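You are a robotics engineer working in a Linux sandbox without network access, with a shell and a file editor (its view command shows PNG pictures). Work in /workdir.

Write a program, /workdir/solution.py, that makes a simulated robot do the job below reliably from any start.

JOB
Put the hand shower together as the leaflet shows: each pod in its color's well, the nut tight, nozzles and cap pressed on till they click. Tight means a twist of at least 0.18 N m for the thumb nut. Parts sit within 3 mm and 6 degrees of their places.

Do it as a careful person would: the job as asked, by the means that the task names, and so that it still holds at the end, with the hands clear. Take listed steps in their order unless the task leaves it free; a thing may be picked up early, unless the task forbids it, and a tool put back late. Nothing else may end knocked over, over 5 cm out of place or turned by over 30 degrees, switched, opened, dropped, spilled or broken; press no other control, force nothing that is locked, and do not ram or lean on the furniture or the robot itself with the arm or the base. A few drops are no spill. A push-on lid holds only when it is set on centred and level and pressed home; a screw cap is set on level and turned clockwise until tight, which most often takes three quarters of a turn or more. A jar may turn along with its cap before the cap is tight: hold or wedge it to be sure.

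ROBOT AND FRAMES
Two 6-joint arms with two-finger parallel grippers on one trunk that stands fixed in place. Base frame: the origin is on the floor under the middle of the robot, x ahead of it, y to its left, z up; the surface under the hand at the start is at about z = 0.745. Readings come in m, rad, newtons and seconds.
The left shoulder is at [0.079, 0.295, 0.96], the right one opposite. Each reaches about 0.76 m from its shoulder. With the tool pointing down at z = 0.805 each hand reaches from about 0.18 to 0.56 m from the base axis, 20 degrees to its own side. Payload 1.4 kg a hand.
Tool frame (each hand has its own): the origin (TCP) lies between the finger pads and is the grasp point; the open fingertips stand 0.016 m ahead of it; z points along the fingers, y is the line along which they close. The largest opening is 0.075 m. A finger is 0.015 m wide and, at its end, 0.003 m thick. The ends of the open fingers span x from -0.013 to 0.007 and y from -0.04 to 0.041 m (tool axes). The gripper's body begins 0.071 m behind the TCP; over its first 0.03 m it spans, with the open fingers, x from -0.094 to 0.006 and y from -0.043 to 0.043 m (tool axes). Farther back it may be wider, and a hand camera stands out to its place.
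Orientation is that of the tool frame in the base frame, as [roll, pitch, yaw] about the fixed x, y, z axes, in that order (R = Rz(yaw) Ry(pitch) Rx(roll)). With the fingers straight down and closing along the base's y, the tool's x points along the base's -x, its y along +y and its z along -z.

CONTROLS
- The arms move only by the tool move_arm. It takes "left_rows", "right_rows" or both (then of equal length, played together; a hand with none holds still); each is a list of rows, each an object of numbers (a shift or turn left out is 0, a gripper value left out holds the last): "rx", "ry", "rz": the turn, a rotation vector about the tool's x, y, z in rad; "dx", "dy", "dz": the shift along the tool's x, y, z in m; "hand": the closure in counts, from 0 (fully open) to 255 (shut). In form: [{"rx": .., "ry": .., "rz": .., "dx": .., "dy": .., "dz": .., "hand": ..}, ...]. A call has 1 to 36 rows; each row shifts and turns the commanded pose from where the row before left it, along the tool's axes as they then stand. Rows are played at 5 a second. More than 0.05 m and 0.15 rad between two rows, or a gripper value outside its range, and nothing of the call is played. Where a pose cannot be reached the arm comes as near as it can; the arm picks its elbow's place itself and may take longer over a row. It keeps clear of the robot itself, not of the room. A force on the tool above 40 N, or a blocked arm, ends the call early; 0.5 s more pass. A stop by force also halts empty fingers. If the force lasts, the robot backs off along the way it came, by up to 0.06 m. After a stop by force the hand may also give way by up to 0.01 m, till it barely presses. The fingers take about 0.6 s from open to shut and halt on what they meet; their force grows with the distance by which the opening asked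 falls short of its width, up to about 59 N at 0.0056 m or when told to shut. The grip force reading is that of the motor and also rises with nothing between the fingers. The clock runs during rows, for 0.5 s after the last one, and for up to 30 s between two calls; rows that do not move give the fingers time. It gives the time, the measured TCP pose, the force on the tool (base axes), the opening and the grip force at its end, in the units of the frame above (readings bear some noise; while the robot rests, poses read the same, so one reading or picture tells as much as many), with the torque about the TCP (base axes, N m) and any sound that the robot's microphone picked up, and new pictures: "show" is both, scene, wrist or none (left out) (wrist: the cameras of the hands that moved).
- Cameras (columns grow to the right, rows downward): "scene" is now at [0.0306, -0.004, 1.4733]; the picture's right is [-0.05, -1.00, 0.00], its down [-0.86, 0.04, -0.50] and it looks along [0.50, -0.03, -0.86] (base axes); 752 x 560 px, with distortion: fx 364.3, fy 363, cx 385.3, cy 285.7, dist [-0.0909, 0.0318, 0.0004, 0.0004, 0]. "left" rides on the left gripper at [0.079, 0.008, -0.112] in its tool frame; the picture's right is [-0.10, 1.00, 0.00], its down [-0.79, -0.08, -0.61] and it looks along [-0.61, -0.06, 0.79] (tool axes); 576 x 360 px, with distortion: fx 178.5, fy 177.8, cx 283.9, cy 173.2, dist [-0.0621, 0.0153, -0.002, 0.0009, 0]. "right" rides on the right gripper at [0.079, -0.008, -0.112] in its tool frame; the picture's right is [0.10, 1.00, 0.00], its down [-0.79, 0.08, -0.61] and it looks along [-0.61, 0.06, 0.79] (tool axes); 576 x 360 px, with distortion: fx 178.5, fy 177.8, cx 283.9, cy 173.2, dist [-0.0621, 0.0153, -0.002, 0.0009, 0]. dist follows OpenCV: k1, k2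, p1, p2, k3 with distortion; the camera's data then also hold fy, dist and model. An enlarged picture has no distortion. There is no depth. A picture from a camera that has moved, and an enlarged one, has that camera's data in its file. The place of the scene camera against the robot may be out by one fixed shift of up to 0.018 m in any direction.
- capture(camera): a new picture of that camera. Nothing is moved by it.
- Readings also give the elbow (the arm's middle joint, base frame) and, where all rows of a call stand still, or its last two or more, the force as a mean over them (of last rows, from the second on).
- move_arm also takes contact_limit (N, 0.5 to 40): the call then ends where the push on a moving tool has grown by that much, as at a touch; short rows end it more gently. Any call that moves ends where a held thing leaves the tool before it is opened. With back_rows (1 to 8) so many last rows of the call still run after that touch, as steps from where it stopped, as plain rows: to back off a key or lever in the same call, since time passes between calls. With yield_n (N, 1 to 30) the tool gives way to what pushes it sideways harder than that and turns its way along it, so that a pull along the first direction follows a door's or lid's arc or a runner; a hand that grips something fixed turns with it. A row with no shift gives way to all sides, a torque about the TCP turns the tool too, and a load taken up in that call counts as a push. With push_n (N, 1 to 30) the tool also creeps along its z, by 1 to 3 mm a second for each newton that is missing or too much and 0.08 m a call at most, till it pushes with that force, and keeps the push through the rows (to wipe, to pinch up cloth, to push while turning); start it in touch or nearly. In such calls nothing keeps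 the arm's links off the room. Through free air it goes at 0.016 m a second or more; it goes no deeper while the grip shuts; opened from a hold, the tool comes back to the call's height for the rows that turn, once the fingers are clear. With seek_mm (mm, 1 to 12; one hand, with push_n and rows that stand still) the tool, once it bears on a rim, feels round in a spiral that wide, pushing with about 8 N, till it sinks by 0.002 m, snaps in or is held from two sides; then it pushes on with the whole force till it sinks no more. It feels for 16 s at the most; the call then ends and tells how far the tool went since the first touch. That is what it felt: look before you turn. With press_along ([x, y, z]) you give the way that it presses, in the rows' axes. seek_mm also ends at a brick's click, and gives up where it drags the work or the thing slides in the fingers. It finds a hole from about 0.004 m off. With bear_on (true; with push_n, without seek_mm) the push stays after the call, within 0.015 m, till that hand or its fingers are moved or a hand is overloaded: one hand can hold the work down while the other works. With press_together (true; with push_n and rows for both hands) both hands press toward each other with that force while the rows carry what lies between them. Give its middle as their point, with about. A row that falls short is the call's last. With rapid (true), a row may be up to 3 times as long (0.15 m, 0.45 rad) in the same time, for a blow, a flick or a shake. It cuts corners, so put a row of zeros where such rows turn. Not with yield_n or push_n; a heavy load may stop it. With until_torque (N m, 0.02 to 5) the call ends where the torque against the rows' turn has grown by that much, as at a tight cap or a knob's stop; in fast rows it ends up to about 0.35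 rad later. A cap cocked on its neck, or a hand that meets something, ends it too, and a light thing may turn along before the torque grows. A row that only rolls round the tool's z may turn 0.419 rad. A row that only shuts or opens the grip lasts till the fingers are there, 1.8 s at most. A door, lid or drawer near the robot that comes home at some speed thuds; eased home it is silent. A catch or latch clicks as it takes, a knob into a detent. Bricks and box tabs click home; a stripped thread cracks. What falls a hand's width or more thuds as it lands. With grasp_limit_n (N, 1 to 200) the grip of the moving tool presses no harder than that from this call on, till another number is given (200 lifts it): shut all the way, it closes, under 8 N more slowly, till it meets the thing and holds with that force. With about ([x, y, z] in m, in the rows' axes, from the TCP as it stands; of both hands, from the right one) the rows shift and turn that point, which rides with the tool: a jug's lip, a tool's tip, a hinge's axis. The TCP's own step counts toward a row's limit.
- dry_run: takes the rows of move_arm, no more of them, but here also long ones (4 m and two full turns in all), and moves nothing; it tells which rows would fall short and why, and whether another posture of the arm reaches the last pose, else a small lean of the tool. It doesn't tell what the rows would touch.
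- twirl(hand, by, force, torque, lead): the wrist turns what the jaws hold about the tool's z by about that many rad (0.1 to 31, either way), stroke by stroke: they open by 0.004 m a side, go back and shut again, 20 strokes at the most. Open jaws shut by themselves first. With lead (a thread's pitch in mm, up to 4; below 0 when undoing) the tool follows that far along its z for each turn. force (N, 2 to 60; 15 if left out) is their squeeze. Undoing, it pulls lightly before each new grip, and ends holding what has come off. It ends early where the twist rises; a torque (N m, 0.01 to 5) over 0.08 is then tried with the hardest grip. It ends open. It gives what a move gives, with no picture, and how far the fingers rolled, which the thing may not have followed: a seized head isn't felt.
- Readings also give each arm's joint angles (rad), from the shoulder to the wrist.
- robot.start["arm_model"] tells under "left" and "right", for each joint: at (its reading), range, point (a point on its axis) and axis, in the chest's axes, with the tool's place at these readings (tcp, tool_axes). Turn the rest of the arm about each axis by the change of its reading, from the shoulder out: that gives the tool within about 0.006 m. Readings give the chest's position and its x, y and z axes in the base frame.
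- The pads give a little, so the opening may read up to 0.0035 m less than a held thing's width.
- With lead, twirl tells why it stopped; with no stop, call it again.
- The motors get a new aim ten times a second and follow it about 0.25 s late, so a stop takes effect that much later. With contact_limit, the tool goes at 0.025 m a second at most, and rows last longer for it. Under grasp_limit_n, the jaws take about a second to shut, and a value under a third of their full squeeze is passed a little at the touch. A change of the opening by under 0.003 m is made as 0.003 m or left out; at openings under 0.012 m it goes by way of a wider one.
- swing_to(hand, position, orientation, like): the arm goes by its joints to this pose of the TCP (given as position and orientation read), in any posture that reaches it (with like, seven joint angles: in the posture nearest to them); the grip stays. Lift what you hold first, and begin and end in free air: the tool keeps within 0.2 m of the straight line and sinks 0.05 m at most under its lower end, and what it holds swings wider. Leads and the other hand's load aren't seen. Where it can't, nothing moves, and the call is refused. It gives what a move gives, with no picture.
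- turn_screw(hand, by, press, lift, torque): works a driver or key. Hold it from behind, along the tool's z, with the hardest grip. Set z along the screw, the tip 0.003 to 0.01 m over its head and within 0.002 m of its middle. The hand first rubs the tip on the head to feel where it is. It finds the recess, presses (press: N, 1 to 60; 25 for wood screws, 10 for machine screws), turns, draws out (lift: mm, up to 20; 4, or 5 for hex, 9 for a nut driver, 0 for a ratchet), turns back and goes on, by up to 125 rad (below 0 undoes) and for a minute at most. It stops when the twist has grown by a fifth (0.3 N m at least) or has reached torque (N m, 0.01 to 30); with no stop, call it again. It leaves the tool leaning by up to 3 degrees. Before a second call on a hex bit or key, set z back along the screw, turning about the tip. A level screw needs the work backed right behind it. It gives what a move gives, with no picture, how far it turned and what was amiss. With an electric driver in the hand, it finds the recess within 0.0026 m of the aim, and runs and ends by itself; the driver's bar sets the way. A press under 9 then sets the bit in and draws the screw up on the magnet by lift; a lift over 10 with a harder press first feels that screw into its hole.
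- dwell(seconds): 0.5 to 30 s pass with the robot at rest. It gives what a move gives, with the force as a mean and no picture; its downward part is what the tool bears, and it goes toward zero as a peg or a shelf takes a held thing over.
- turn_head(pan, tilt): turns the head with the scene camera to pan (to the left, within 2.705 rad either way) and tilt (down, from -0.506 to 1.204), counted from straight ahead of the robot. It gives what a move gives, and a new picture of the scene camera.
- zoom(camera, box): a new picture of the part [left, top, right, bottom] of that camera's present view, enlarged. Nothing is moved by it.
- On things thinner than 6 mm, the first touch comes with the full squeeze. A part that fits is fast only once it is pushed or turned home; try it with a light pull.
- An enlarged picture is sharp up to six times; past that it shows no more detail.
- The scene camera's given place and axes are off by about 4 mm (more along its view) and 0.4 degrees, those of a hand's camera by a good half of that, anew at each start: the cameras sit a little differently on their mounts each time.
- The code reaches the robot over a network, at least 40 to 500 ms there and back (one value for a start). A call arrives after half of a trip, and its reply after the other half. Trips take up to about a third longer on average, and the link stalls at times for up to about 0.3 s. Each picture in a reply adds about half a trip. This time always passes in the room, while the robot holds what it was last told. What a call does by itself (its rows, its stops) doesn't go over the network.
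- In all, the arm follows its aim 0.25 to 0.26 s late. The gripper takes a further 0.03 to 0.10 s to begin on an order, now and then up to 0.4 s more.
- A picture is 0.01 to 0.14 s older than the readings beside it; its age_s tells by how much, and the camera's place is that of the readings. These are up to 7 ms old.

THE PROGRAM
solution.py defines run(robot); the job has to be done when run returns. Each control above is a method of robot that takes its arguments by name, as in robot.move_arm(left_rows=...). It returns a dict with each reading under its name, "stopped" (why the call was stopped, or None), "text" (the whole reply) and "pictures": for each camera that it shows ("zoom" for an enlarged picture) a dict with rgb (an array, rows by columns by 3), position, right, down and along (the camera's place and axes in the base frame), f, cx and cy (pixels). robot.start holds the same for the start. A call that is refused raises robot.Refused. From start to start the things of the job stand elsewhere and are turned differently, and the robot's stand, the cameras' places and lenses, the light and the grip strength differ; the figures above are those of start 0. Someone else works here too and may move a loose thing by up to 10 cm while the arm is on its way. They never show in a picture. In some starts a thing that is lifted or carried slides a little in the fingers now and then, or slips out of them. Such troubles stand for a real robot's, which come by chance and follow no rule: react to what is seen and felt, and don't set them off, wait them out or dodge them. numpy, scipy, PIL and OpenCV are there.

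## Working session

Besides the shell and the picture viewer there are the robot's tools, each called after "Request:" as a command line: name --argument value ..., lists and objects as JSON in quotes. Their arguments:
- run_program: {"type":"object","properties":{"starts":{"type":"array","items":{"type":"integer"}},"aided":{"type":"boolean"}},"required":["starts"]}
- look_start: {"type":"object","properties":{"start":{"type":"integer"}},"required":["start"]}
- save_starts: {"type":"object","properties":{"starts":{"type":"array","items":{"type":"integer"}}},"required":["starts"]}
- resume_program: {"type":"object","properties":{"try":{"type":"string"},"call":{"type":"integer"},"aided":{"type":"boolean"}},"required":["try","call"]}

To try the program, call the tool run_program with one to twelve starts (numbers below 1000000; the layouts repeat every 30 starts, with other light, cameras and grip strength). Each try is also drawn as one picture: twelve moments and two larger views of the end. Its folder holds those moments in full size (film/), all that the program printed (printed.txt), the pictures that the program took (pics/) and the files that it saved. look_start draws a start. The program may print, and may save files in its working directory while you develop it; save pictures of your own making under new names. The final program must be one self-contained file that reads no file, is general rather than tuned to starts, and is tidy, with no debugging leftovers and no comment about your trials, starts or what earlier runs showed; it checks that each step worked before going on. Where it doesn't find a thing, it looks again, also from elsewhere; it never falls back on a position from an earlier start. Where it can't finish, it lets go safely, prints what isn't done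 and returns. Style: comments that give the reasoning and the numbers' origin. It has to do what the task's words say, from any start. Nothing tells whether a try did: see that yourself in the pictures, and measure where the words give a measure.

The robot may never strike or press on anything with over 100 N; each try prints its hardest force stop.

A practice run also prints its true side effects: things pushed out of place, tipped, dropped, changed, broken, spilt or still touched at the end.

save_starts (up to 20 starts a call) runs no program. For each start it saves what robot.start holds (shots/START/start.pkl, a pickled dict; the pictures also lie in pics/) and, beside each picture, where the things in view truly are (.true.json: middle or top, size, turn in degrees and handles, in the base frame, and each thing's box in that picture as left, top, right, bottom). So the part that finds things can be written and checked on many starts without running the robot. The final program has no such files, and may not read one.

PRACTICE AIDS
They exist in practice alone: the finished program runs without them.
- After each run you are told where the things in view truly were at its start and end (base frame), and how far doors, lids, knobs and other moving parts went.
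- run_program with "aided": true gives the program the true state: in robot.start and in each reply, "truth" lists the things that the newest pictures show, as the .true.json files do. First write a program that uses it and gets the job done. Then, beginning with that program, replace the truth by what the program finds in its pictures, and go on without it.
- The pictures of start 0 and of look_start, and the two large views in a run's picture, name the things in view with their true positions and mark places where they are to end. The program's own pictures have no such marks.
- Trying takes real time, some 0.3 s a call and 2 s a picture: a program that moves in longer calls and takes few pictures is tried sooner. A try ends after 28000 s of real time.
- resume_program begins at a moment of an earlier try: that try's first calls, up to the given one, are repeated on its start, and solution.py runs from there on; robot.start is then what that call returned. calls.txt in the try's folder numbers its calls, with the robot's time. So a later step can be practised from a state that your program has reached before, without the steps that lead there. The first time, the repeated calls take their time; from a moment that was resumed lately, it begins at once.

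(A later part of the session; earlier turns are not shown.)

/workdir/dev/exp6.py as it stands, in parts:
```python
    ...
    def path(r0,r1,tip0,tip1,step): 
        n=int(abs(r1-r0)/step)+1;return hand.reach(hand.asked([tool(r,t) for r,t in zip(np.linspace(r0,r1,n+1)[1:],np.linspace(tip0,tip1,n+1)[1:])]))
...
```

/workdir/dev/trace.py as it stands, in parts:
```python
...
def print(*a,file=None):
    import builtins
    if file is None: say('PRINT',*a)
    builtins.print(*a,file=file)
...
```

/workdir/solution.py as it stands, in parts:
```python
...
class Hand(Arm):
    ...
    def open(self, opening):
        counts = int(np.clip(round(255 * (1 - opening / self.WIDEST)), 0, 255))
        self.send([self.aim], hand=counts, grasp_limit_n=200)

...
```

Request:
run_program --starts '[234,236,237,238,239,240,241,242,243,244,245]'

```text
start 234: the program ran to its end; ended at 1139 s after 508 calls; force stops 0; side effects: none; picture: runs/048_start234/film.png
truly, at the start (base frame, m): hand shower body middle [0.5, -0.14, 0.783], turned 94.0 degrees; white filter pod middle [0.423, 0.245, 0.758], turned -139.0 degrees; black filter pod middle [0.269, 0.299, 0.758], turned -137.0 degrees; orange filter pod middle [0.47, 0.335, 0.758], turned -52.0 degrees; spacer ring middle [0.479, 0.07, 0.754], turned -85.0 degrees; spreader plate middle [0.313, 0.167, 0.754], turned -28.0 degrees; rotor middle [0.296, -0.201, 0.752], turned -108.0 degrees; face plate middle [0.389, -0.365, 0.76], turned -123.0 degrees; spray nozzle middle [0.322, 0.029, 0.754], turned -171.0 degrees; spray nozzle middle [0.301, -0.136, 0.754], turned 24.0 degrees; spray nozzle middle [0.39, -0.089, 0.754], turned -2.0 degrees; spray nozzle middle [0.625, -0.364, 0.754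], turned -16.0 degrees; thumb nut middle [0.263, -0.323, 0.754], turned -65.0 degrees; center cap middle [0.285, -0.071, 0.752], turned 47.0 degrees
truly, at the end (base frame, m): hand shower body middle [0.26, 0.091, 0.783], turned 109.0 degrees; white filter pod middle [0.258, 0.011, 0.764], turned -111.0 degrees; black filter pod middle [0.306, 0.003, 0.764], turned 178.0 degrees; orange filter pod middle [0.29, 0.049, 0.764], turned -157.0 degrees; spacer ring middle [0.285, 0.021, 0.771], turned -128.0 degrees; spreader plate middle [0.284, 0.02, 0.786], turned -43.0 degrees; rotor middle [0.284, 0.02, 0.787], turned -78.0 degrees; face plate middle [0.285, 0.021, 0.796], turned -71.0 degrees; spray nozzle middle [0.273, 0.054, 0.801], turned -141.0 degrees; spray nozzle middle [0.296, -0.012, 0.802], turned 100.0 degrees; spray nozzle middle [0.252, 0.009, 0.801], turned -17.0 degrees; spray nozzle middle [0.318, 0.032, 0.801], turned 59.0 degrees; thumb nut middle [0.285, 0.021, 0.82], turned -19.0 degrees; center cap middle [0.285, 0.021, 0.831], turned 63.0 degrees; glass shade middle [0.32, -0.745, 0.775], turned -73.0 degrees
The thumb nut is tight: 0.32 N m.
The nozzle has clicked.
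The nozzle has clicked.
The nozzle has clicked.
The nozzle has clicked.
The cap has clicked.
The hand shower is assembled.

start 236: the program ran to its end; ended at 1005 s after 514 calls; force stops 0; side effects: none; picture: runs/048_start236/film.png
truly, at the start (base frame, m): hand shower body middle [0.524, -0.146, 0.783], turned -87.0 degrees; white filter pod middle [0.395, 0.143, 0.758], turned 73.0 degrees; black filter pod middle [0.344, 0.131, 0.758], turned 108.0 degrees; orange filter pod middle [0.543, 0.355, 0.758], turned 10.0 degrees; spacer ring middle [0.513, 0.066, 0.754], turned 170.0 degrees; spreader plate middle [0.595, 0.218, 0.754], turned -128.0 degrees; rotor middle [0.412, 0.227, 0.752], turned -179.0 degrees; face plate middle [0.566, -0.403, 0.76], turned 141.0 degrees; spray nozzle middle [0.291, -0.08, 0.754], turned 157.0 degrees; spray nozzle middle [0.309, -0.267, 0.754], turned -64.0 degrees; spray nozzle middle [0.644, -0.165, 0.754], turned 1.0 degrees; spray nozzle middle [0.314, -0.369, 0.754], turned 149.0 degrees; thumb nut middle [0.317, -0.43, 0.754], turned -151.0 degrees; center cap middle [0.443, -0.463, 0.752], turned -33.0 degrees
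truly, at the end (base frame, m): hand shower body middle [0.358, -0.084, 0.783], turned -89.0 degrees; white filter pod middle [0.385, -0.008, 0.764], turned 104.0 degrees; black filter pod middle [0.341, 0.015, 0.764], turned 78.0 degrees; orange filter pod middle [0.342, -0.034, 0.764], turned -110.0 degrees; spacer ring middle [0.356, -0.009, 0.771], turned 99.0 degrees; rotor middle [0.355, -0.01, 0.787], turned 151.0 degrees; face plate middle [0.356, -0.009, 0.796], turned 179.0 degrees; spray nozzle middle [0.357, 0.026, 0.802], turned 127.0 degrees; spray nozzle middle [0.321, -0.009, 0.802], turned -64.0 degrees; spray nozzle middle [0.356, -0.044, 0.802], turned 93.0 degrees; spray nozzle middle [0.391, -0.01, 0.802], turned -151.0 degrees; thumb nut middle [0.356, -0.009, 0.82], turned -86.0 degrees; center cap middle [0.356, -0.009, 0.831], turned 27.0 degrees; glass shade middle [0.37, -0.745, 0.775], turned -73.0 degrees
Trouble: the orange pod is not where it was.
The thumb nut is tight: 0.29 N m.
The nozzle has clicked.
The nozzle has clicked.
The nozzle has clicked.
The nozzle has clicked.
The cap has clicked.
The hand shower is assembled.

start 237: the program ran to its end; ended at 1303 s after 555 calls; force stops 0; side effects: none; picture: runs/048_start237/film.png
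truly, at the start (base frame, m): hand shower body middle [0.518, -0.031, 0.783], turned -85.0 degrees; white filter pod middle [0.385, 0.0, 0.758], turned -119.0 degrees; black filter pod middle [0.581, 0.357, 0.758], turned -166.0 degrees; orange filter pod middle [0.458, 0.359, 0.758], turned 55.0 degrees; spacer ring middle [0.549, 0.212, 0.754], turned -139.0 degrees; spreader plate middle [0.322, 0.142, 0.754], turned -91.0 degrees; rotor middle [0.356, 0.268, 0.752], turned 21.0 degrees; face plate middle [0.695, -0.31, 0.76], turned 20.0 degrees; spray nozzle middle [0.413, -0.124, 0.754], turned -18.0 degrees; spray nozzle middle [0.518, -0.232, 0.754], turned 99.0 degrees; spray nozzle middle [0.465, -0.207, 0.754], turned 151.0 degrees; spray nozzle middle [0.575, -0.203, 0.754], turned 78.0 degrees; thumb nut middle [0.318, -0.15, 0.754], turned 111.0 degrees; center cap middle [0.426, -0.27, 0.752], turned -18.0 degrees; glass shade middle [0.37, -0.645, 0.775], turned -73.0 degrees; glass shade middle [0.545, -0.585, 0.775], turned -90.0 degrees
truly, at the end (base frame, m): hand shower body middle [0.307, -0.131, 0.783], turned -88.0 degrees; white filter pod middle [0.332, -0.056, 0.764], turned -153.0 degrees; orange filter pod middle [0.291, -0.081, 0.764], turned -85.0 degrees; spacer ring middle [0.305, -0.056, 0.771], turned -174.0 degrees; spreader plate middle [0.304, -0.056, 0.786], turned -124.0 degrees; rotor middle [0.304, -0.056, 0.787], turned 16.0 degrees; face plate middle [0.304, -0.057, 0.796], turned 91.0 degrees; spray nozzle middle [0.304, -0.022, 0.801], turned 12.0 degrees; spray nozzle middle [0.305, -0.092, 0.802], turned 53.0 degrees; spray nozzle middle [0.269, -0.057, 0.802], turned 137.0 degrees; spray nozzle middle [0.339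, -0.056, 0.801], turned -163.0 degrees; thumb nut middle [0.304, -0.057, 0.82], turned 110.0 degrees; center cap middle [0.304, -0.057, 0.831], turned 26.0 degrees; glass shade middle [0.37, -0.645, 0.775], turned -73.0 degrees
The thumb nut is tight: 0.29 N m.
The nozzle has clicked.
The nozzle has clicked.
The nozzle has clicked.
The nozzle has clicked.
The cap has clicked.
The hand shower is assembled.

start 238: the program ran to its end; ended at 1234 s after 596 calls; force stops 0; side effects: none; picture: runs/048_start238/film.png
truly, at the start (base frame, m): hand shower body middle [0.595, -0.135, 0.783], turned 71.0 degrees; white filter pod middle [0.455, 0.194, 0.758], turned 132.0 degrees; black filter pod middle [0.553, 0.231, 0.758], turned -41.0 degrees; orange filter pod middle [0.694, 0.078, 0.758], turned -72.0 degrees; spacer ring middle [0.579, 0.134, 0.754], turned -5.0 degrees; spreader plate middle [0.746, 0.263, 0.754], turned 158.0 degrees; rotor middle [0.489, 0.308, 0.752], turned -61.0 degrees; face plate middle [0.659, -0.468, 0.76], turned -98.0 degrees; spray nozzle middle [0.455, -0.286, 0.754], turned -129.0 degrees; spray nozzle middle [0.475, 0.054, 0.754], turned 8.0 degrees; spray nozzle middle [0.501, -0.471, 0.754], turned -179.0 degrees; spray nozzle middle [0.428, -0.349, 0.754], turned -82.0 degrees; thumb nut middle [0.368, -0.332, 0.754], turned 16.0 degrees; center cap middle [0.457, -0.174, 0.752], turned 104.0 degrees
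truly, at the end (base frame, m): hand shower body middle [0.384, 0.029, 0.783], turned 76.0 degrees; white filter pod middle [0.339, -0.037, 0.764], turned 127.0 degrees; spacer ring middle [0.366, -0.044, 0.771], turned 32.0 degrees; spreader plate middle [0.366, -0.044, 0.786], turned 136.0 degrees; rotor middle [0.366, -0.045, 0.787], turned -171.0 degrees; face plate middle [0.366, -0.043, 0.796], turned -17.0 degrees; spray nozzle middle [0.355, -0.077, 0.801], turned -53.0 degrees; spray nozzle middle [0.332, -0.033, 0.802], turned -54.0 degrees; spray nozzle middle [0.376, -0.01, 0.801], turned -105.0 degrees; spray nozzle middle [0.399, -0.054, 0.801], turned -41.0 degrees; thumb nut middle [0.366, -0.043, 0.82], turned 40.0 degrees; center cap middle [0.366, -0.043, 0.831], turned 134.0 degrees; glass shade middle [0.42, -0.745, 0.775], turned -73.0 degrees
The thumb nut is tight: 0.31 N m.
The nozzle has clicked.
The nozzle has clicked.
Trouble: the nozzle is not where it was.
The nozzle has clicked.
The nozzle has clicked.
The cap has clicked.
The hand shower is assembled.

start 239: the program ran to its end; ended at 1283 s after 571 calls; force stops 0; side effects: none; picture: runs/048_start239/film.png
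truly, at the start (base frame, m): hand shower body middle [0.56, -0.093, 0.783], turned -97.0 degrees; black filter pod middle [0.497, 0.323, 0.758], turned -44.0 degrees; orange filter pod middle [0.35, 0.169, 0.758], turned 103.0 degrees; spacer ring middle [0.522, 0.125, 0.754], turned 88.0 degrees; spreader plate middle [0.396, 0.283, 0.754], turned 147.0 degrees; rotor middle [0.409, 0.02, 0.752], turned 132.0 degrees; face plate middle [0.495, -0.339, 0.76], turned -92.0 degrees; spray nozzle middle [0.655, 0.079, 0.754], turned -68.0 degrees; spray nozzle middle [0.406, -0.232, 0.754], turned -124.0 degrees; spray nozzle middle [0.443, -0.436, 0.754], turned -5.0 degrees; spray nozzle middle [0.396, -0.324, 0.754], turned 69.0 degrees; thumb nut middle [0.337, -0.052, 0.754], turned 155.0 degrees; center cap middle [0.334, -0.206, 0.752], turned -56.0 degrees
truly, at the end (base frame, m): hand shower body middle [0.374, -0.033, 0.783], turned -74.0 degrees; black filter pod middle [0.334, 0.057, 0.764], turned -90.0 degrees; orange filter pod middle [0.347, 0.011, 0.764], turned 43.0 degrees; spacer ring middle [0.353, 0.038, 0.771], turned 115.0 degrees; spreader plate middle [0.354, 0.038, 0.786], turned 102.0 degrees; rotor middle [0.353, 0.039, 0.787], turned 145.0 degrees; face plate middle [0.354, 0.038, 0.796], turned 17.0 degrees; spray nozzle middle [0.364, 0.005, 0.801], turned -81.0 degrees; spray nozzle middle [0.32, 0.028, 0.802], turned -110.0 degrees; spray nozzle middle [0.344, 0.072, 0.802], turned 175.0 degrees; spray nozzle middle [0.387, 0.048, 0.801], turned 38.0 degrees; thumb nut middle [0.353, 0.038, 0.82], turned 171.0 degrees; center cap middle [0.353, 0.038, 0.831], turned 49.0 degrees; glass shade middle [0.42, -0.695, 0.775], turned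 -73.0 degrees
The thumb nut is tight: 0.34 N m.
The nozzle has clicked.
The nozzle has clicked.
The nozzle has clicked.
The nozzle has clicked.
The cap has clicked.
The hand shower is assembled.

start 240: the program ran to its end; ended at 1311 s after 626 calls; force stops 0; side effects: none; picture: runs/048_start240/film.png
truly, at the start (base frame, m): hand shower body middle [0.51, -0.078, 0.783], turned -82.0 degrees; white filter pod middle [0.305, 0.011, 0.758], turned -67.0 degrees; black filter pod middle [0.409, 0.202, 0.758], turned 65.0 degrees; orange filter pod middle [0.331, 0.173, 0.758], turned 130.0 degrees; spacer ring middle [0.6, 0.205, 0.754], turned 47.0 degrees; spreader plate middle [0.655, 0.383, 0.754], turned -4.0 degrees; rotor middle [0.378, 0.436, 0.752], turned -178.0 degrees; face plate middle [0.427, -0.378, 0.76], turned -101.0 degrees; spray nozzle middle [0.325, -0.051, 0.754], turned 175.0 degrees; spray nozzle middle [0.339, -0.186, 0.754], turned 107.0 degrees; spray nozzle middle [0.289, -0.168, 0.754], turned 170.0 degrees; spray nozzle middle [0.65, -0.096, 0.754], turned 117.0 degrees; thumb nut middle [0.307, -0.102, 0.754], turned -84.0 degrees; center cap middle [0.68, -0.296, 0.752], turned -70.0 degrees
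truly, at the end (base frame, m): hand shower body middle [0.396, -0.042, 0.783], turned -84.0 degrees; white filter pod middle [0.416, 0.035, 0.764], turned -71.0 degrees; black filter pod middle [0.372, 0.055, 0.764], turned 31.0 degrees; orange filter pod middle [0.377, 0.006, 0.764], turned 51.0 degrees; spacer ring middle [0.388, 0.032, 0.771], turned -75.0 degrees; rotor middle [0.388, 0.033, 0.787], turned 142.0 degrees; face plate middle [0.388, 0.032, 0.796], turned 3.0 degrees; spray nozzle middle [0.353, 0.03, 0.803], turned -128.0 degrees; spray nozzle middle [0.423, 0.034, 0.802], turned 32.0 degrees; spray nozzle middle [0.39, -0.003, 0.802], turned 139.0 degrees; spray nozzle middle [0.386, 0.067, 0.802], turned -153.0 degrees; thumb nut middle [0.388, 0.032, 0.82], turned -55.0 degrees; center cap middle [0.388, 0.032, 0.831], turned -100.0 degrees; glass shade middle [0.37, -0.645, 0.775], turned -73.0 degrees
Trouble: the rotor has shifted in the fingers.
The thumb nut is tight: 0.32 N m.
The nozzle has clicked.
The nozzle has clicked.
The nozzle has clicked.
The nozzle has clicked.
The cap has clicked.
The hand shower is assembled.

start 241: the program ran to its end; ended at 1085 s after 531 calls; force stops 0; side effects: none; picture: runs/048_start241/film.png
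truly, at the start (base frame, m): hand shower body middle [0.52, -0.07, 0.783], turned 96.0 degrees; white filter pod middle [0.422, 0.37, 0.758], turned -152.0 degrees; black filter pod middle [0.371, -0.065, 0.758], turned 160.0 degrees; orange filter pod middle [0.297, 0.073, 0.758], turned 31.0 degrees; spacer ring middle [0.495, 0.165, 0.754], turned 125.0 degrees; spreader plate middle [0.531, 0.319, 0.754], turned 21.0 degrees; rotor middle [0.358, 0.229, 0.752], turned 61.0 degrees; face plate middle [0.345, -0.389, 0.76], turned -2.0 degrees; spray nozzle middle [0.321, 0.129, 0.754], turned 146.0 degrees; spray nozzle middle [0.323, -0.206, 0.754], turned 34.0 degrees; spray nozzle middle [0.615, -0.392, 0.754], turned -86.0 degrees; spray nozzle middle [0.415, -0.299, 0.754], turned 99.0 degrees; thumb nut middle [0.37, 0.033, 0.754], turned -10.0 degrees; center cap middle [0.389, -0.252, 0.752], turned -171.0 degrees; glass shade middle [0.37, -0.645, 0.775], turned -73.0 degrees; glass shade middle [0.545, -0.585, 0.775], turned -90.0 degrees
truly, at the end (base frame, m): hand shower body middle [0.356, 0.04, 0.783], turned 79.0 degrees; white filter pod middle [0.314, -0.028, 0.764], turned 177.0 degrees; black filter pod middle [0.35, -0.06, 0.764], turned 50.0 degrees; orange filter pod middle [0.36, -0.012, 0.764], turned 13.0 degrees; spacer ring middle [0.341, -0.034, 0.771], turned 91.0 degrees; spreader plate middle [0.341, -0.033, 0.786], turned -42.0 degrees; rotor middle [0.34, -0.034, 0.787], turned 14.0 degrees; face plate middle [0.342, -0.033, 0.796], turned 82.0 degrees; spray nozzle middle [0.307, -0.028, 0.802], turned 175.0 degrees; spray nozzle middle [0.337, -0.068, 0.802], turned 94.0 degrees; spray nozzle middle [0.346, 0.002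, 0.802], turned -26.0 degrees; spray nozzle middle [0.376, -0.038, 0.802], turned 145.0 degrees; thumb nut middle [0.342, -0.033, 0.82], turned -59.0 degrees; center cap middle [0.342, -0.033, 0.831], turned -140.0 degrees; glass shade middle [0.37, -0.645, 0.775], turned -73.0 degrees
The thumb nut is tight: 0.38 N m.
The nozzle has clicked.
The nozzle has clicked.
The nozzle has clicked.
The nozzle has clicked.
The cap has clicked.
The hand shower is assembled.

start 242: the program ran to its end; ended at 1311 s after 657 calls; force stops 0; side effects: none; picture: runs/048_start242/film.png
truly, at the start (base frame, m): hand shower body middle [0.515, -0.021, 0.783], turned -84.0 degrees; white filter pod middle [0.273, 0.134, 0.758], turned 12.0 degrees; black filter pod middle [0.251, -0.074, 0.758], turned -8.0 degrees; orange filter pod middle [0.353, 0.454, 0.758], turned -110.0 degrees; spacer ring middle [0.533, 0.233, 0.754], turned 104.0 degrees; spreader plate middle [0.275, 0.234, 0.754], turned 96.0 degrees; rotor middle [0.525, 0.426, 0.752], turned 5.0 degrees; face plate middle [0.527, -0.282, 0.76], turned -180.0 degrees; spray nozzle middle [0.298, -0.046, 0.754], turned 163.0 degrees; spray nozzle middle [0.364, -0.276, 0.754], turned 62.0 degrees; spray nozzle middle [0.354, 0.128, 0.754], turned 104.0 degrees; spray nozzle middle [0.356, -0.207, 0.754], turned 27.0 degrees; thumb nut middle [0.396, -0.022, 0.754], turned -5.0 degrees; center cap middle [0.26, -0.235, 0.752], turned -161.0 degrees
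truly, at the end (base frame, m): hand shower body middle [0.329, -0.007, 0.783], turned -68.0 degrees; white filter pod middle [0.326, 0.072, 0.764], turned 88.0 degrees; black filter pod middle [0.278, 0.079, 0.764], turned 23.0 degrees; orange filter pod middle [0.297, 0.034, 0.764], turned 131.0 degrees; spacer ring middle [0.301, 0.061, 0.771], turned 88.0 degrees; spreader plate middle [0.3, 0.062, 0.786], turned 65.0 degrees; rotor middle [0.301, 0.062, 0.787], turned -113.0 degrees; face plate middle [0.3, 0.062, 0.796], turned -154.0 degrees; spray nozzle middle [0.285, 0.093, 0.802], turned -141.0 degrees; spray nozzle middle [0.316, 0.03, 0.802], turned 93.0 degrees; spray nozzle middle [0.332, 0.077, 0.802], turned 46.0 degrees; spray nozzle middle [0.269, 0.047, 0.802], turned 43.0 degrees; thumb nut middle [0.3, 0.062, 0.82], turned -16.0 degrees; center cap middle [0.3, 0.062, 0.831], turned -131.0 degrees; glass shade middle [0.32, -0.595, 0.775], turned -73.0 degrees; glass shade middle [0.495, -0.535, 0.775], turned -90.0 degrees
The thumb nut is tight: 0.30 N m.
The nozzle has clicked.
Trouble: the nozzle does not go home.
Trouble: the nozzle does not go home.
Trouble: the nozzle is not where it was.
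The nozzle has clicked.
The nozzle has clicked.
The nozzle has clicked.
The cap has clicked.
The hand shower is assembled.

start 243: the program ran to its end; ended at 1437 s after 608 calls; force stops 0; side effects: none; picture: runs/048_start243/film.png
truly, at the start (base frame, m): hand shower body middle [0.576, 0.008, 0.783], turned -91.0 degrees; white filter pod middle [0.409, 0.122, 0.758], turned -150.0 degrees; black filter pod middle [0.422, 0.004, 0.758], turned 140.0 degrees; orange filter pod middle [0.421, 0.341, 0.758], turned -110.0 degrees; spacer ring middle [0.527, 0.233, 0.754], turned -30.0 degrees; spreader plate middle [0.46, 0.436, 0.754], turned 53.0 degrees; rotor middle [0.305, 0.173, 0.752], turned -123.0 degrees; face plate middle [0.662, -0.241, 0.76], turned -175.0 degrees; spray nozzle middle [0.384, -0.136, 0.754], turned 162.0 degrees; spray nozzle middle [0.481, -0.142, 0.754], turned 57.0 degrees; spray nozzle middle [0.365, -0.019, 0.754], turned -41.0 degrees; spray nozzle middle [0.464, -0.055, 0.754], turned -108.0 degrees; thumb nut middle [0.299, 0.082, 0.754], turned -128.0 degrees; center cap middle [0.338, -0.069, 0.752], turned 128.0 degrees; glass shade middle [0.37, -0.595, 0.775], turned -73.0 degrees; glass shade middle [0.545, -0.535, 0.775], turned -90.0 degrees
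truly, at the end (base frame, m): hand shower body middle [0.291, 0.009, 0.783], turned -101.0 degrees; white filter pod middle [0.333, 0.076, 0.764], turned -135.0 degrees; black filter pod middle [0.296, 0.108, 0.764], turned 65.0 degrees; orange filter pod middle [0.287, 0.061, 0.764], turned 115.0 degrees; spacer ring middle [0.305, 0.081, 0.771], turned -91.0 degrees; spreader plate middle [0.305, 0.081, 0.786], turned -11.0 degrees; rotor middle [0.305, 0.081, 0.787], turned -78.0 degrees; face plate middle [0.305, 0.082, 0.796], turned 171.0 degrees; spray nozzle middle [0.271, 0.087, 0.802], turned -93.0 degrees; spray nozzle middle [0.3, 0.047, 0.801], turned 118.0 degrees; spray nozzle middle [0.34, 0.077, 0.801], turned -25.0 degrees; spray nozzle middle [0.31, 0.117, 0.801], turned 87.0 degrees; thumb nut middle [0.305, 0.082, 0.82], turned -140.0 degrees; center cap middle [0.305, 0.082, 0.831], turned 173.0 degrees; glass shade middle [0.37, -0.595, 0.775], turned -73.0 degrees
Trouble: the left arm fell short.
Trouble: the left arm fell short.
The thumb nut is tight: 0.29 N m.
The nozzle has clicked.
The nozzle has clicked.
The nozzle has clicked.
The nozzle has clicked.
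The cap has clicked.
The hand shower is assembled.

start 244: the program ran to its end; ended at 1104 s after 511 calls; force stops 0; side effects: none; picture: runs/048_start244/film.png
truly, at the start (base frame, m): hand shower body middle [0.559, -0.088, 0.783], turned -96.0 degrees; white filter pod middle [0.447, 0.175, 0.758], turned 75.0 degrees; black filter pod middle [0.347, -0.023, 0.758], turned 151.0 degrees; orange filter pod middle [0.366, 0.034, 0.758], turned 61.0 degrees; spacer ring middle [0.576, 0.172, 0.754], turned -127.0 degrees; spreader plate middle [0.4, 0.288, 0.754], turned -154.0 degrees; rotor middle [0.515, 0.309, 0.752], turned -78.0 degrees; face plate middle [0.571, -0.405, 0.76], turned -28.0 degrees; spray nozzle middle [0.42, 0.083, 0.754], turned -26.0 degrees; spray nozzle middle [0.393, -0.257, 0.754], turned -145.0 degrees; spray nozzle middle [0.4, -0.206, 0.754], turned 70.0 degrees; spray nozzle middle [0.406, -0.332, 0.754], turned 138.0 degrees; thumb nut middle [0.456, -0.246, 0.754], turned 124.0 degrees; center cap middle [0.443, -0.094, 0.752], turned 124.0 degrees
truly, at the end (base frame, m): hand shower body middle [0.35, -0.087, 0.783], turned -94.0 degrees; white filter pod middle [0.383, -0.015, 0.764], turned 92.0 degrees; black filter pod middle [0.343, 0.012, 0.764], turned 137.0 degrees; orange filter pod middle [0.34, -0.036, 0.764], turned -14.0 degrees; spacer ring middle [0.356, -0.012, 0.771], turned 145.0 degrees; spreader plate middle [0.356, -0.013, 0.786], turned 164.0 degrees; rotor middle [0.355, -0.012, 0.787], turned -123.0 degrees; face plate middle [0.356, -0.013, 0.796], turned -3.0 degrees; spray nozzle middle [0.357, 0.022, 0.802], turned -86.0 degrees; spray nozzle middle [0.354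, -0.048, 0.802], turned -70.0 degrees; spray nozzle middle [0.321, -0.011, 0.802], turned 51.0 degrees; spray nozzle middle [0.391, -0.014, 0.802], turned -178.0 degrees; thumb nut middle [0.356, -0.012, 0.82], turned 140.0 degrees; center cap middle [0.356, -0.012, 0.831], turned 139.0 degrees; glass shade middle [0.42, -0.695, 0.775], turned -73.0 degrees
The thumb nut is tight: 0.36 N m.
The nozzle has clicked.
The nozzle has clicked.
The nozzle has clicked.
The nozzle has clicked.
The cap has clicked.
The hand shower is assembled.

start 245: the program ran to its end; ended at 999 s after 517 calls; force stops 0; side effects: none; picture: runs/048_start245/film.png
truly, at the start (base frame, m): hand shower body middle [0.466, -0.054, 0.783], turned -99.0 degrees; white filter pod middle [0.358, 0.397, 0.758], turned 104.0 degrees; black filter pod middle [0.262, -0.125, 0.758], turned 135.0 degrees; orange filter pod middle [0.272, 0.378, 0.758], turned -178.0 degrees; spacer ring middle [0.277, 0.124, 0.754], turned 126.0 degrees; spreader plate middle [0.383, 0.272, 0.754], turned 6.0 degrees; rotor middle [0.574, 0.266, 0.752], turned 173.0 degrees; face plate middle [0.544, -0.451, 0.76], turned 84.0 degrees; spray nozzle middle [0.317, -0.047, 0.754], turned 175.0 degrees; spray nozzle middle [0.436, 0.146, 0.754], turned -12.0 degrees; spray nozzle middle [0.327, -0.192, 0.754], turned -35.0 degrees; spray nozzle middle [0.243, -0.429, 0.754], turned -73.0 degrees; thumb nut middle [0.378, -0.222, 0.754], turned 83.0 degrees; center cap middle [0.301, -0.252, 0.752], turned -120.0 degrees; glass shade middle [0.32, -0.695, 0.775], turned -73.0 degrees; glass shade middle [0.495, -0.635, 0.775], turned -90.0 degrees
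truly, at the end (base frame, m): hand shower body middle [0.369, -0.042, 0.783], turned -83.0 degrees; white filter pod middle [0.389, 0.035, 0.764], turned 74.0 degrees; black filter pod middle [0.344, 0.055, 0.764], turned 91.0 degrees; orange filter pod middle [0.35, 0.006, 0.764], turned 62.0 degrees; spacer ring middle [0.36, 0.032, 0.771], turned 113.0 degrees; spreader plate middle [0.361, 0.032, 0.786], turned -23.0 degrees; rotor middle [0.361, 0.031, 0.787], turned 38.0 degrees; face plate middle [0.361, 0.032, 0.796], turned -82.0 degrees; spray nozzle middle [0.366, -0.003, 0.801], turned -155.0 degrees; spray nozzle middle [0.395, 0.037, 0.801], turned -28.0 degrees; spray nozzle middle [0.356, 0.067, 0.802], turned 64.0 degrees; spray nozzle middle [0.326, 0.027, 0.801], turned -27.0 degrees; thumb nut middle [0.361, 0.032, 0.82], turned 82.0 degrees; center cap middle [0.361, 0.032, 0.831], turned -75.0 degrees; glass shade middle [0.32, -0.695, 0.775], turned -73.0 degrees; glass shade middle [0.495, -0.635, 0.775], turned -90.0 degrees
The thumb nut is tight: 0.34 N m.
The nozzle has clicked.
The nozzle has clicked.
The nozzle has clicked.
The nozzle has clicked.
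The cap has clicked.
The hand shower is assembled.
```

```bash
cd /workdir && cp solution.py old/solution_c17.py && md5sum solution.py && awk 'length>110' solution.py | wc -l && grep -c "DEV\|truth" solution.py
python3 - <<'EOF'
from PIL import Image, ImageDraw
W=Image.new('RGB',(1920,1500))
for i,s in enumerate((236,237,238,239,240,242)):
    im=Image.open(f'/workdir/runs/048_start{s}/film.png').convert('RGB')
    print(s,im.size)
import glob,os
for s in (236,237,238,239,240,242):
    print(s,sorted(os.listdir(f'/workdir/runs/048_start{s}/film'))[:14])
EOF
./py - <<'EOF'
import glob,os,cv2,numpy as np
from PIL import Image, ImageDraw
# For each start: the hand pictures with most blue (ring going in, pods below) and most yellow (spreader fitted).
rows=[]
for s in (236,237,238,239,240):
    fs=sorted(glob.glob(f'/workdir/runs/048_start{s}/pics/*_zoom.png'),key=lambda f:int(os.path.basename(f).split('_')[0]))
    ims=[(f,cv2.imread(f)) for f in fs]
    ims=[(f,i) for f,i in ims if i.shape[1]==576]
    def frac(i,lo,hi):
        h=cv2.cvtColor(i,cv2.COLOR_BGR2HSV); return ((h[...,0]>=lo)&(h[...,0]<=hi)&(h[...,1]>130)&(h[...,2]>50)).mean()
    blue=[k for k,(f,i) in enumerate(ims) if frac(i,104,122)>0.02]
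    red=[k for k,(f,i) in enumerate(ims) if frac(i,0,4)+frac(i,174,180)>0.01 and frac(i,20,34)>0.02]
    b=blue[0]
    ks=[b-2,b-1]+([red[-1]] if red else [b])
    rows.append(np.hstack([cv2.putText(ims[k][1].copy(),f'{s} {os.path.basename(ims[k][0])}',(5,22),0,0.7,(0,0,255),2) for k in ks]))
cv2.imwrite('/tmp/chk.png',cv2.resize(np.vstack(rows),None,fx=0.75,fy=0.75))
EOF
```

```text
154e3091d2396949a31b564ddc03610b  solution.py
0
0
236 (1280, 1000)
237 (1280, 1000)
238 (1280, 1000)
239 (1280, 1000)
240 (1280, 1000)
242 (1280, 1000)
236 ['00_0s.png', '01_35s.png', '02_78s.png', '03_123s.png', '04_184s.png', '05_248s.png', '06_309s.png', '07_437s.png', '08_614s.png', '09_772s.png', '10_902s.png', '11_1005s.png']
237 ['00_0s.png', '01_44s.png', '02_94s.png', '03_140s.png', '04_202s.png', '05_287s.png', '06_456s.png', '07_638s.png', '08_835s.png', '09_980s.png', '10_1150s.png', '11_1303s.png']
238 ['00_0s.png', '01_38s.png', '02_82s.png', '03_128s.png', '04_180s.png', '05_261s.png', '06_418s.png', '07_583s.png', '08_778s.png', '09_913s.png', '10_1062s.png', '11_1234s.png']
239 ['00_0s.png', '01_47s.png', '02_100s.png', '03_145s.png', '04_206s.png', '05_296s.png', '06_410s.png', '07_576s.png', '08_800s.png', '09_936s.png', '10_1100s.png', '11_1283s.png']
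240 ['00_0s.png', '01_42s.png', '02_87s.png', '03_136s.png', '04_199s.png', '05_293s.png', '06_458s.png', '07_625s.png', '08_819s.png', '09_959s.png', '10_1122s.png', '11_1311s.png']
242 ['00_0s.png', '01_40s.png', '02_96s.png', '03_144s.png', '04_212s.png', '05_313s.png', '06_489s.png', '07_684s.png', '08_848s.png', '09_969s.png', '10_1158s.png', '11_1311s.png']
```

View /tmp/chk.png

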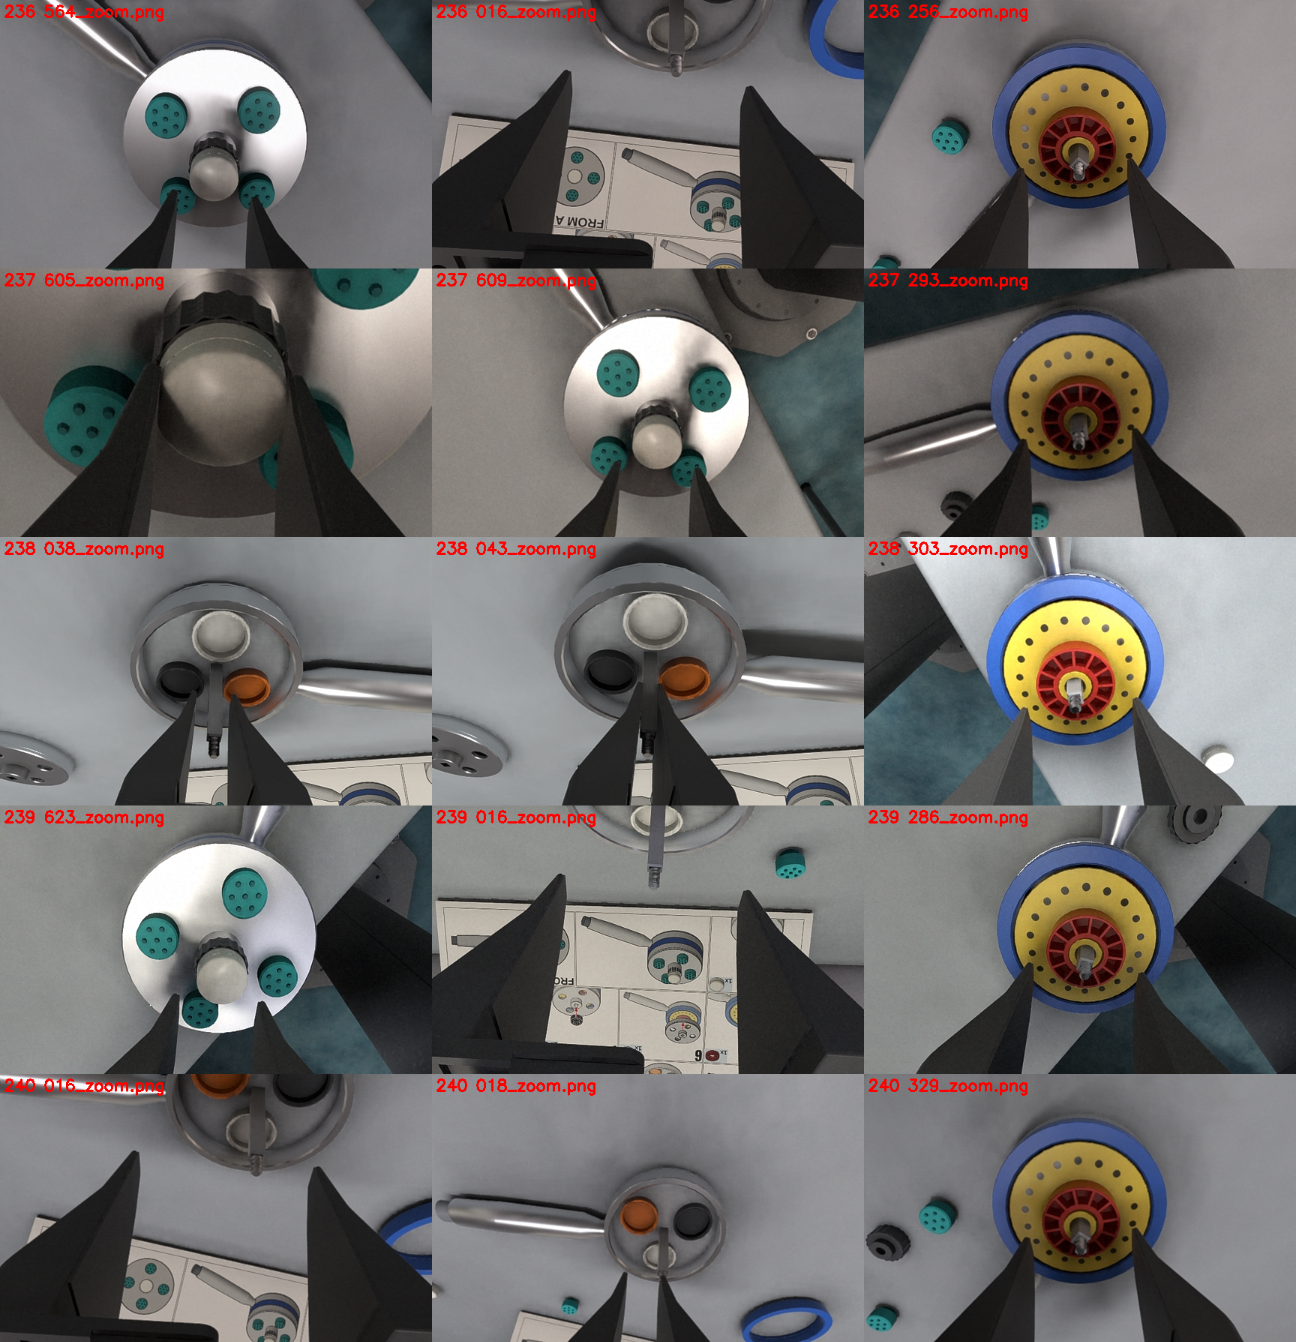

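View /workdir/runs/048_start242/film.png

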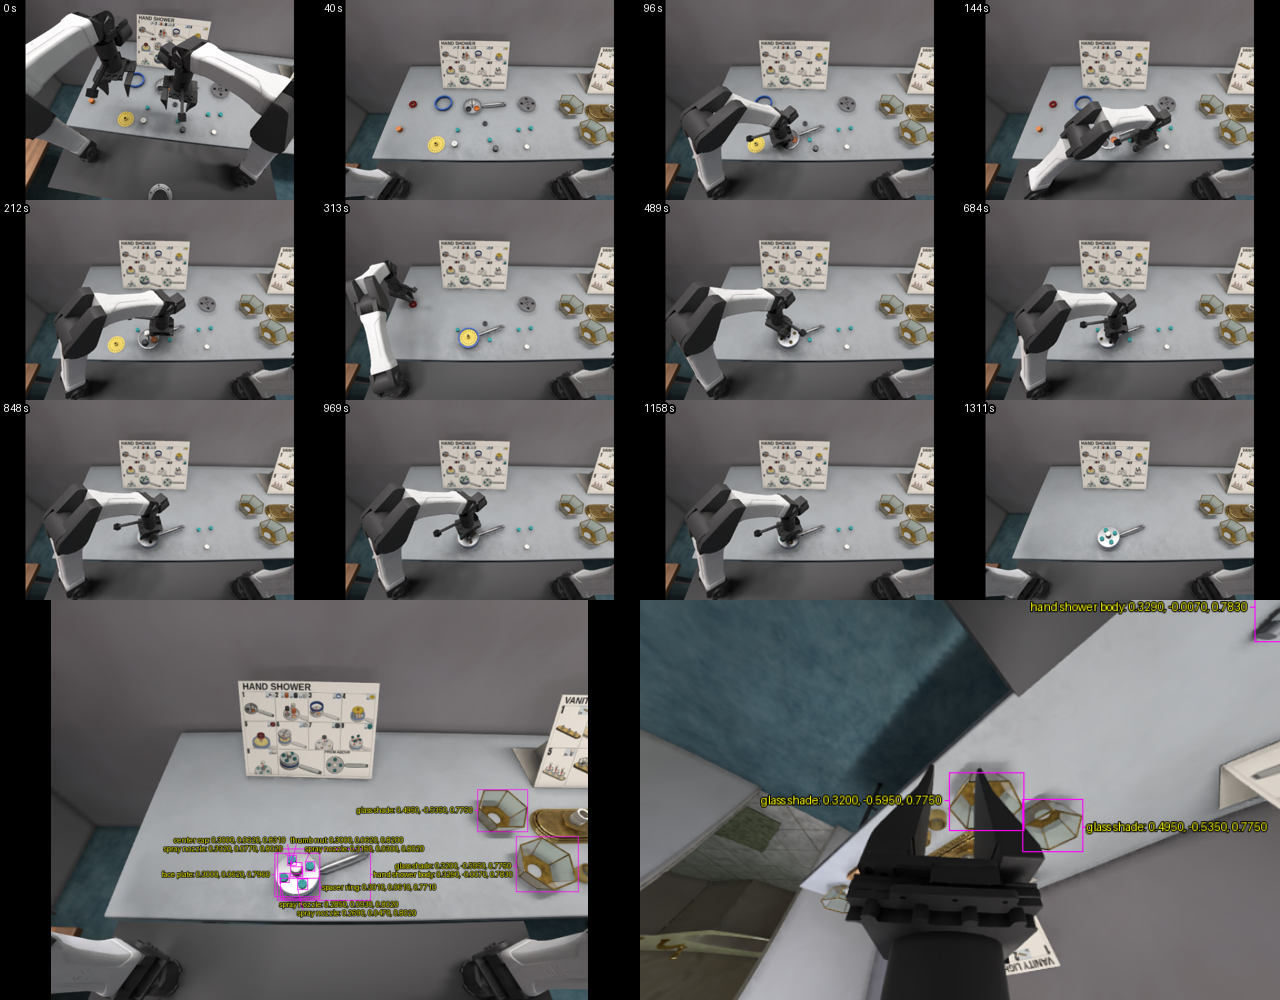

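```bash
cd /workdir && ./py - <<'EOF'
import glob,os,cv2,numpy as np
rows=[]
for s in (237,238,239):
    fs=sorted(glob.glob(f'/workdir/runs/048_start{s}/pics/*_zoom.png'),key=lambda f:int(os.path.basename(f).split('_')[0]))
    fs=[f for f in fs if 70<int(os.path.basename(f).split('_')[0])<280]
    ims=[(f,cv2.imread(f)) for f in fs]; ims=[(f,i) for f,i in ims if i.shape[1]==576]
    def frac(i,lo,hi):
        h=cv2.cvtColor(i,cv2.COLOR_BGR2HSV); return ((h[...,0]>=lo)&(h[...,0]<=hi)&(h[...,1]>130)&(h[...,2]>50)).mean()
    ks=[k for k,(f,i) in enumerate(ims) if frac(i,104,122)>0.02 and frac(i,7,17)>0.003 and frac(i,20,34)<0.01][-3:]
    ks=([ks[0]]*3+ks)[-3:]
    rows.append(np.hstack([cv2.putText(ims[k][1].copy(),f'{s} {os.path.basename(ims[k][0])}',(5,22),0,0.7,(0,0,255),2) for k in ks]))
cv2.imwrite('/tmp/chk.png',cv2.resize(np.vstack(rows),None,fx=0.85,fy=0.85))
EOF
```

```text
(no output)
```

View /tmp/chk.png

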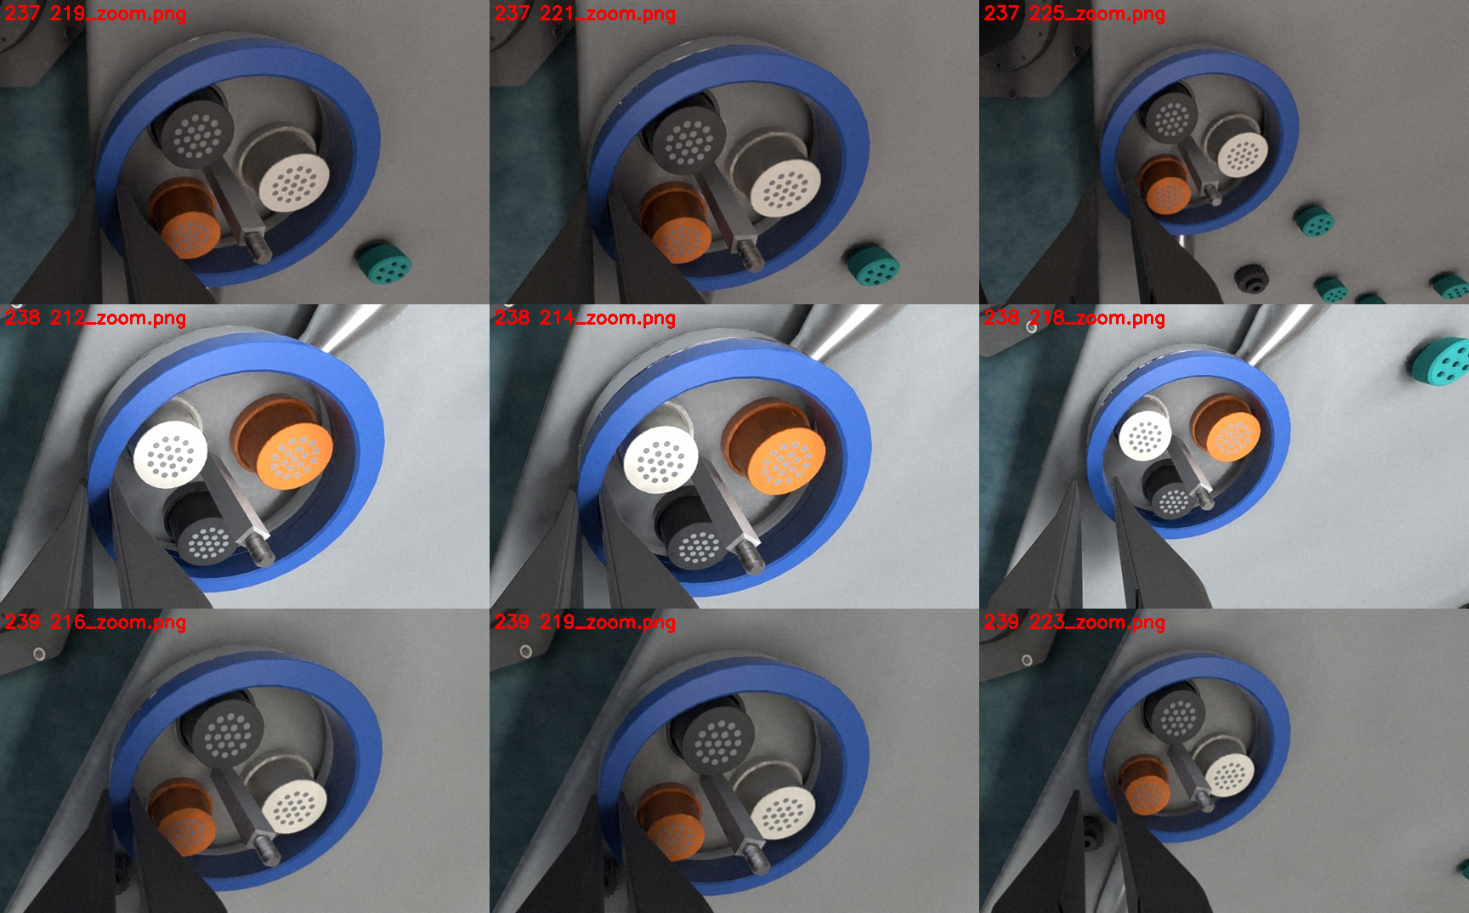

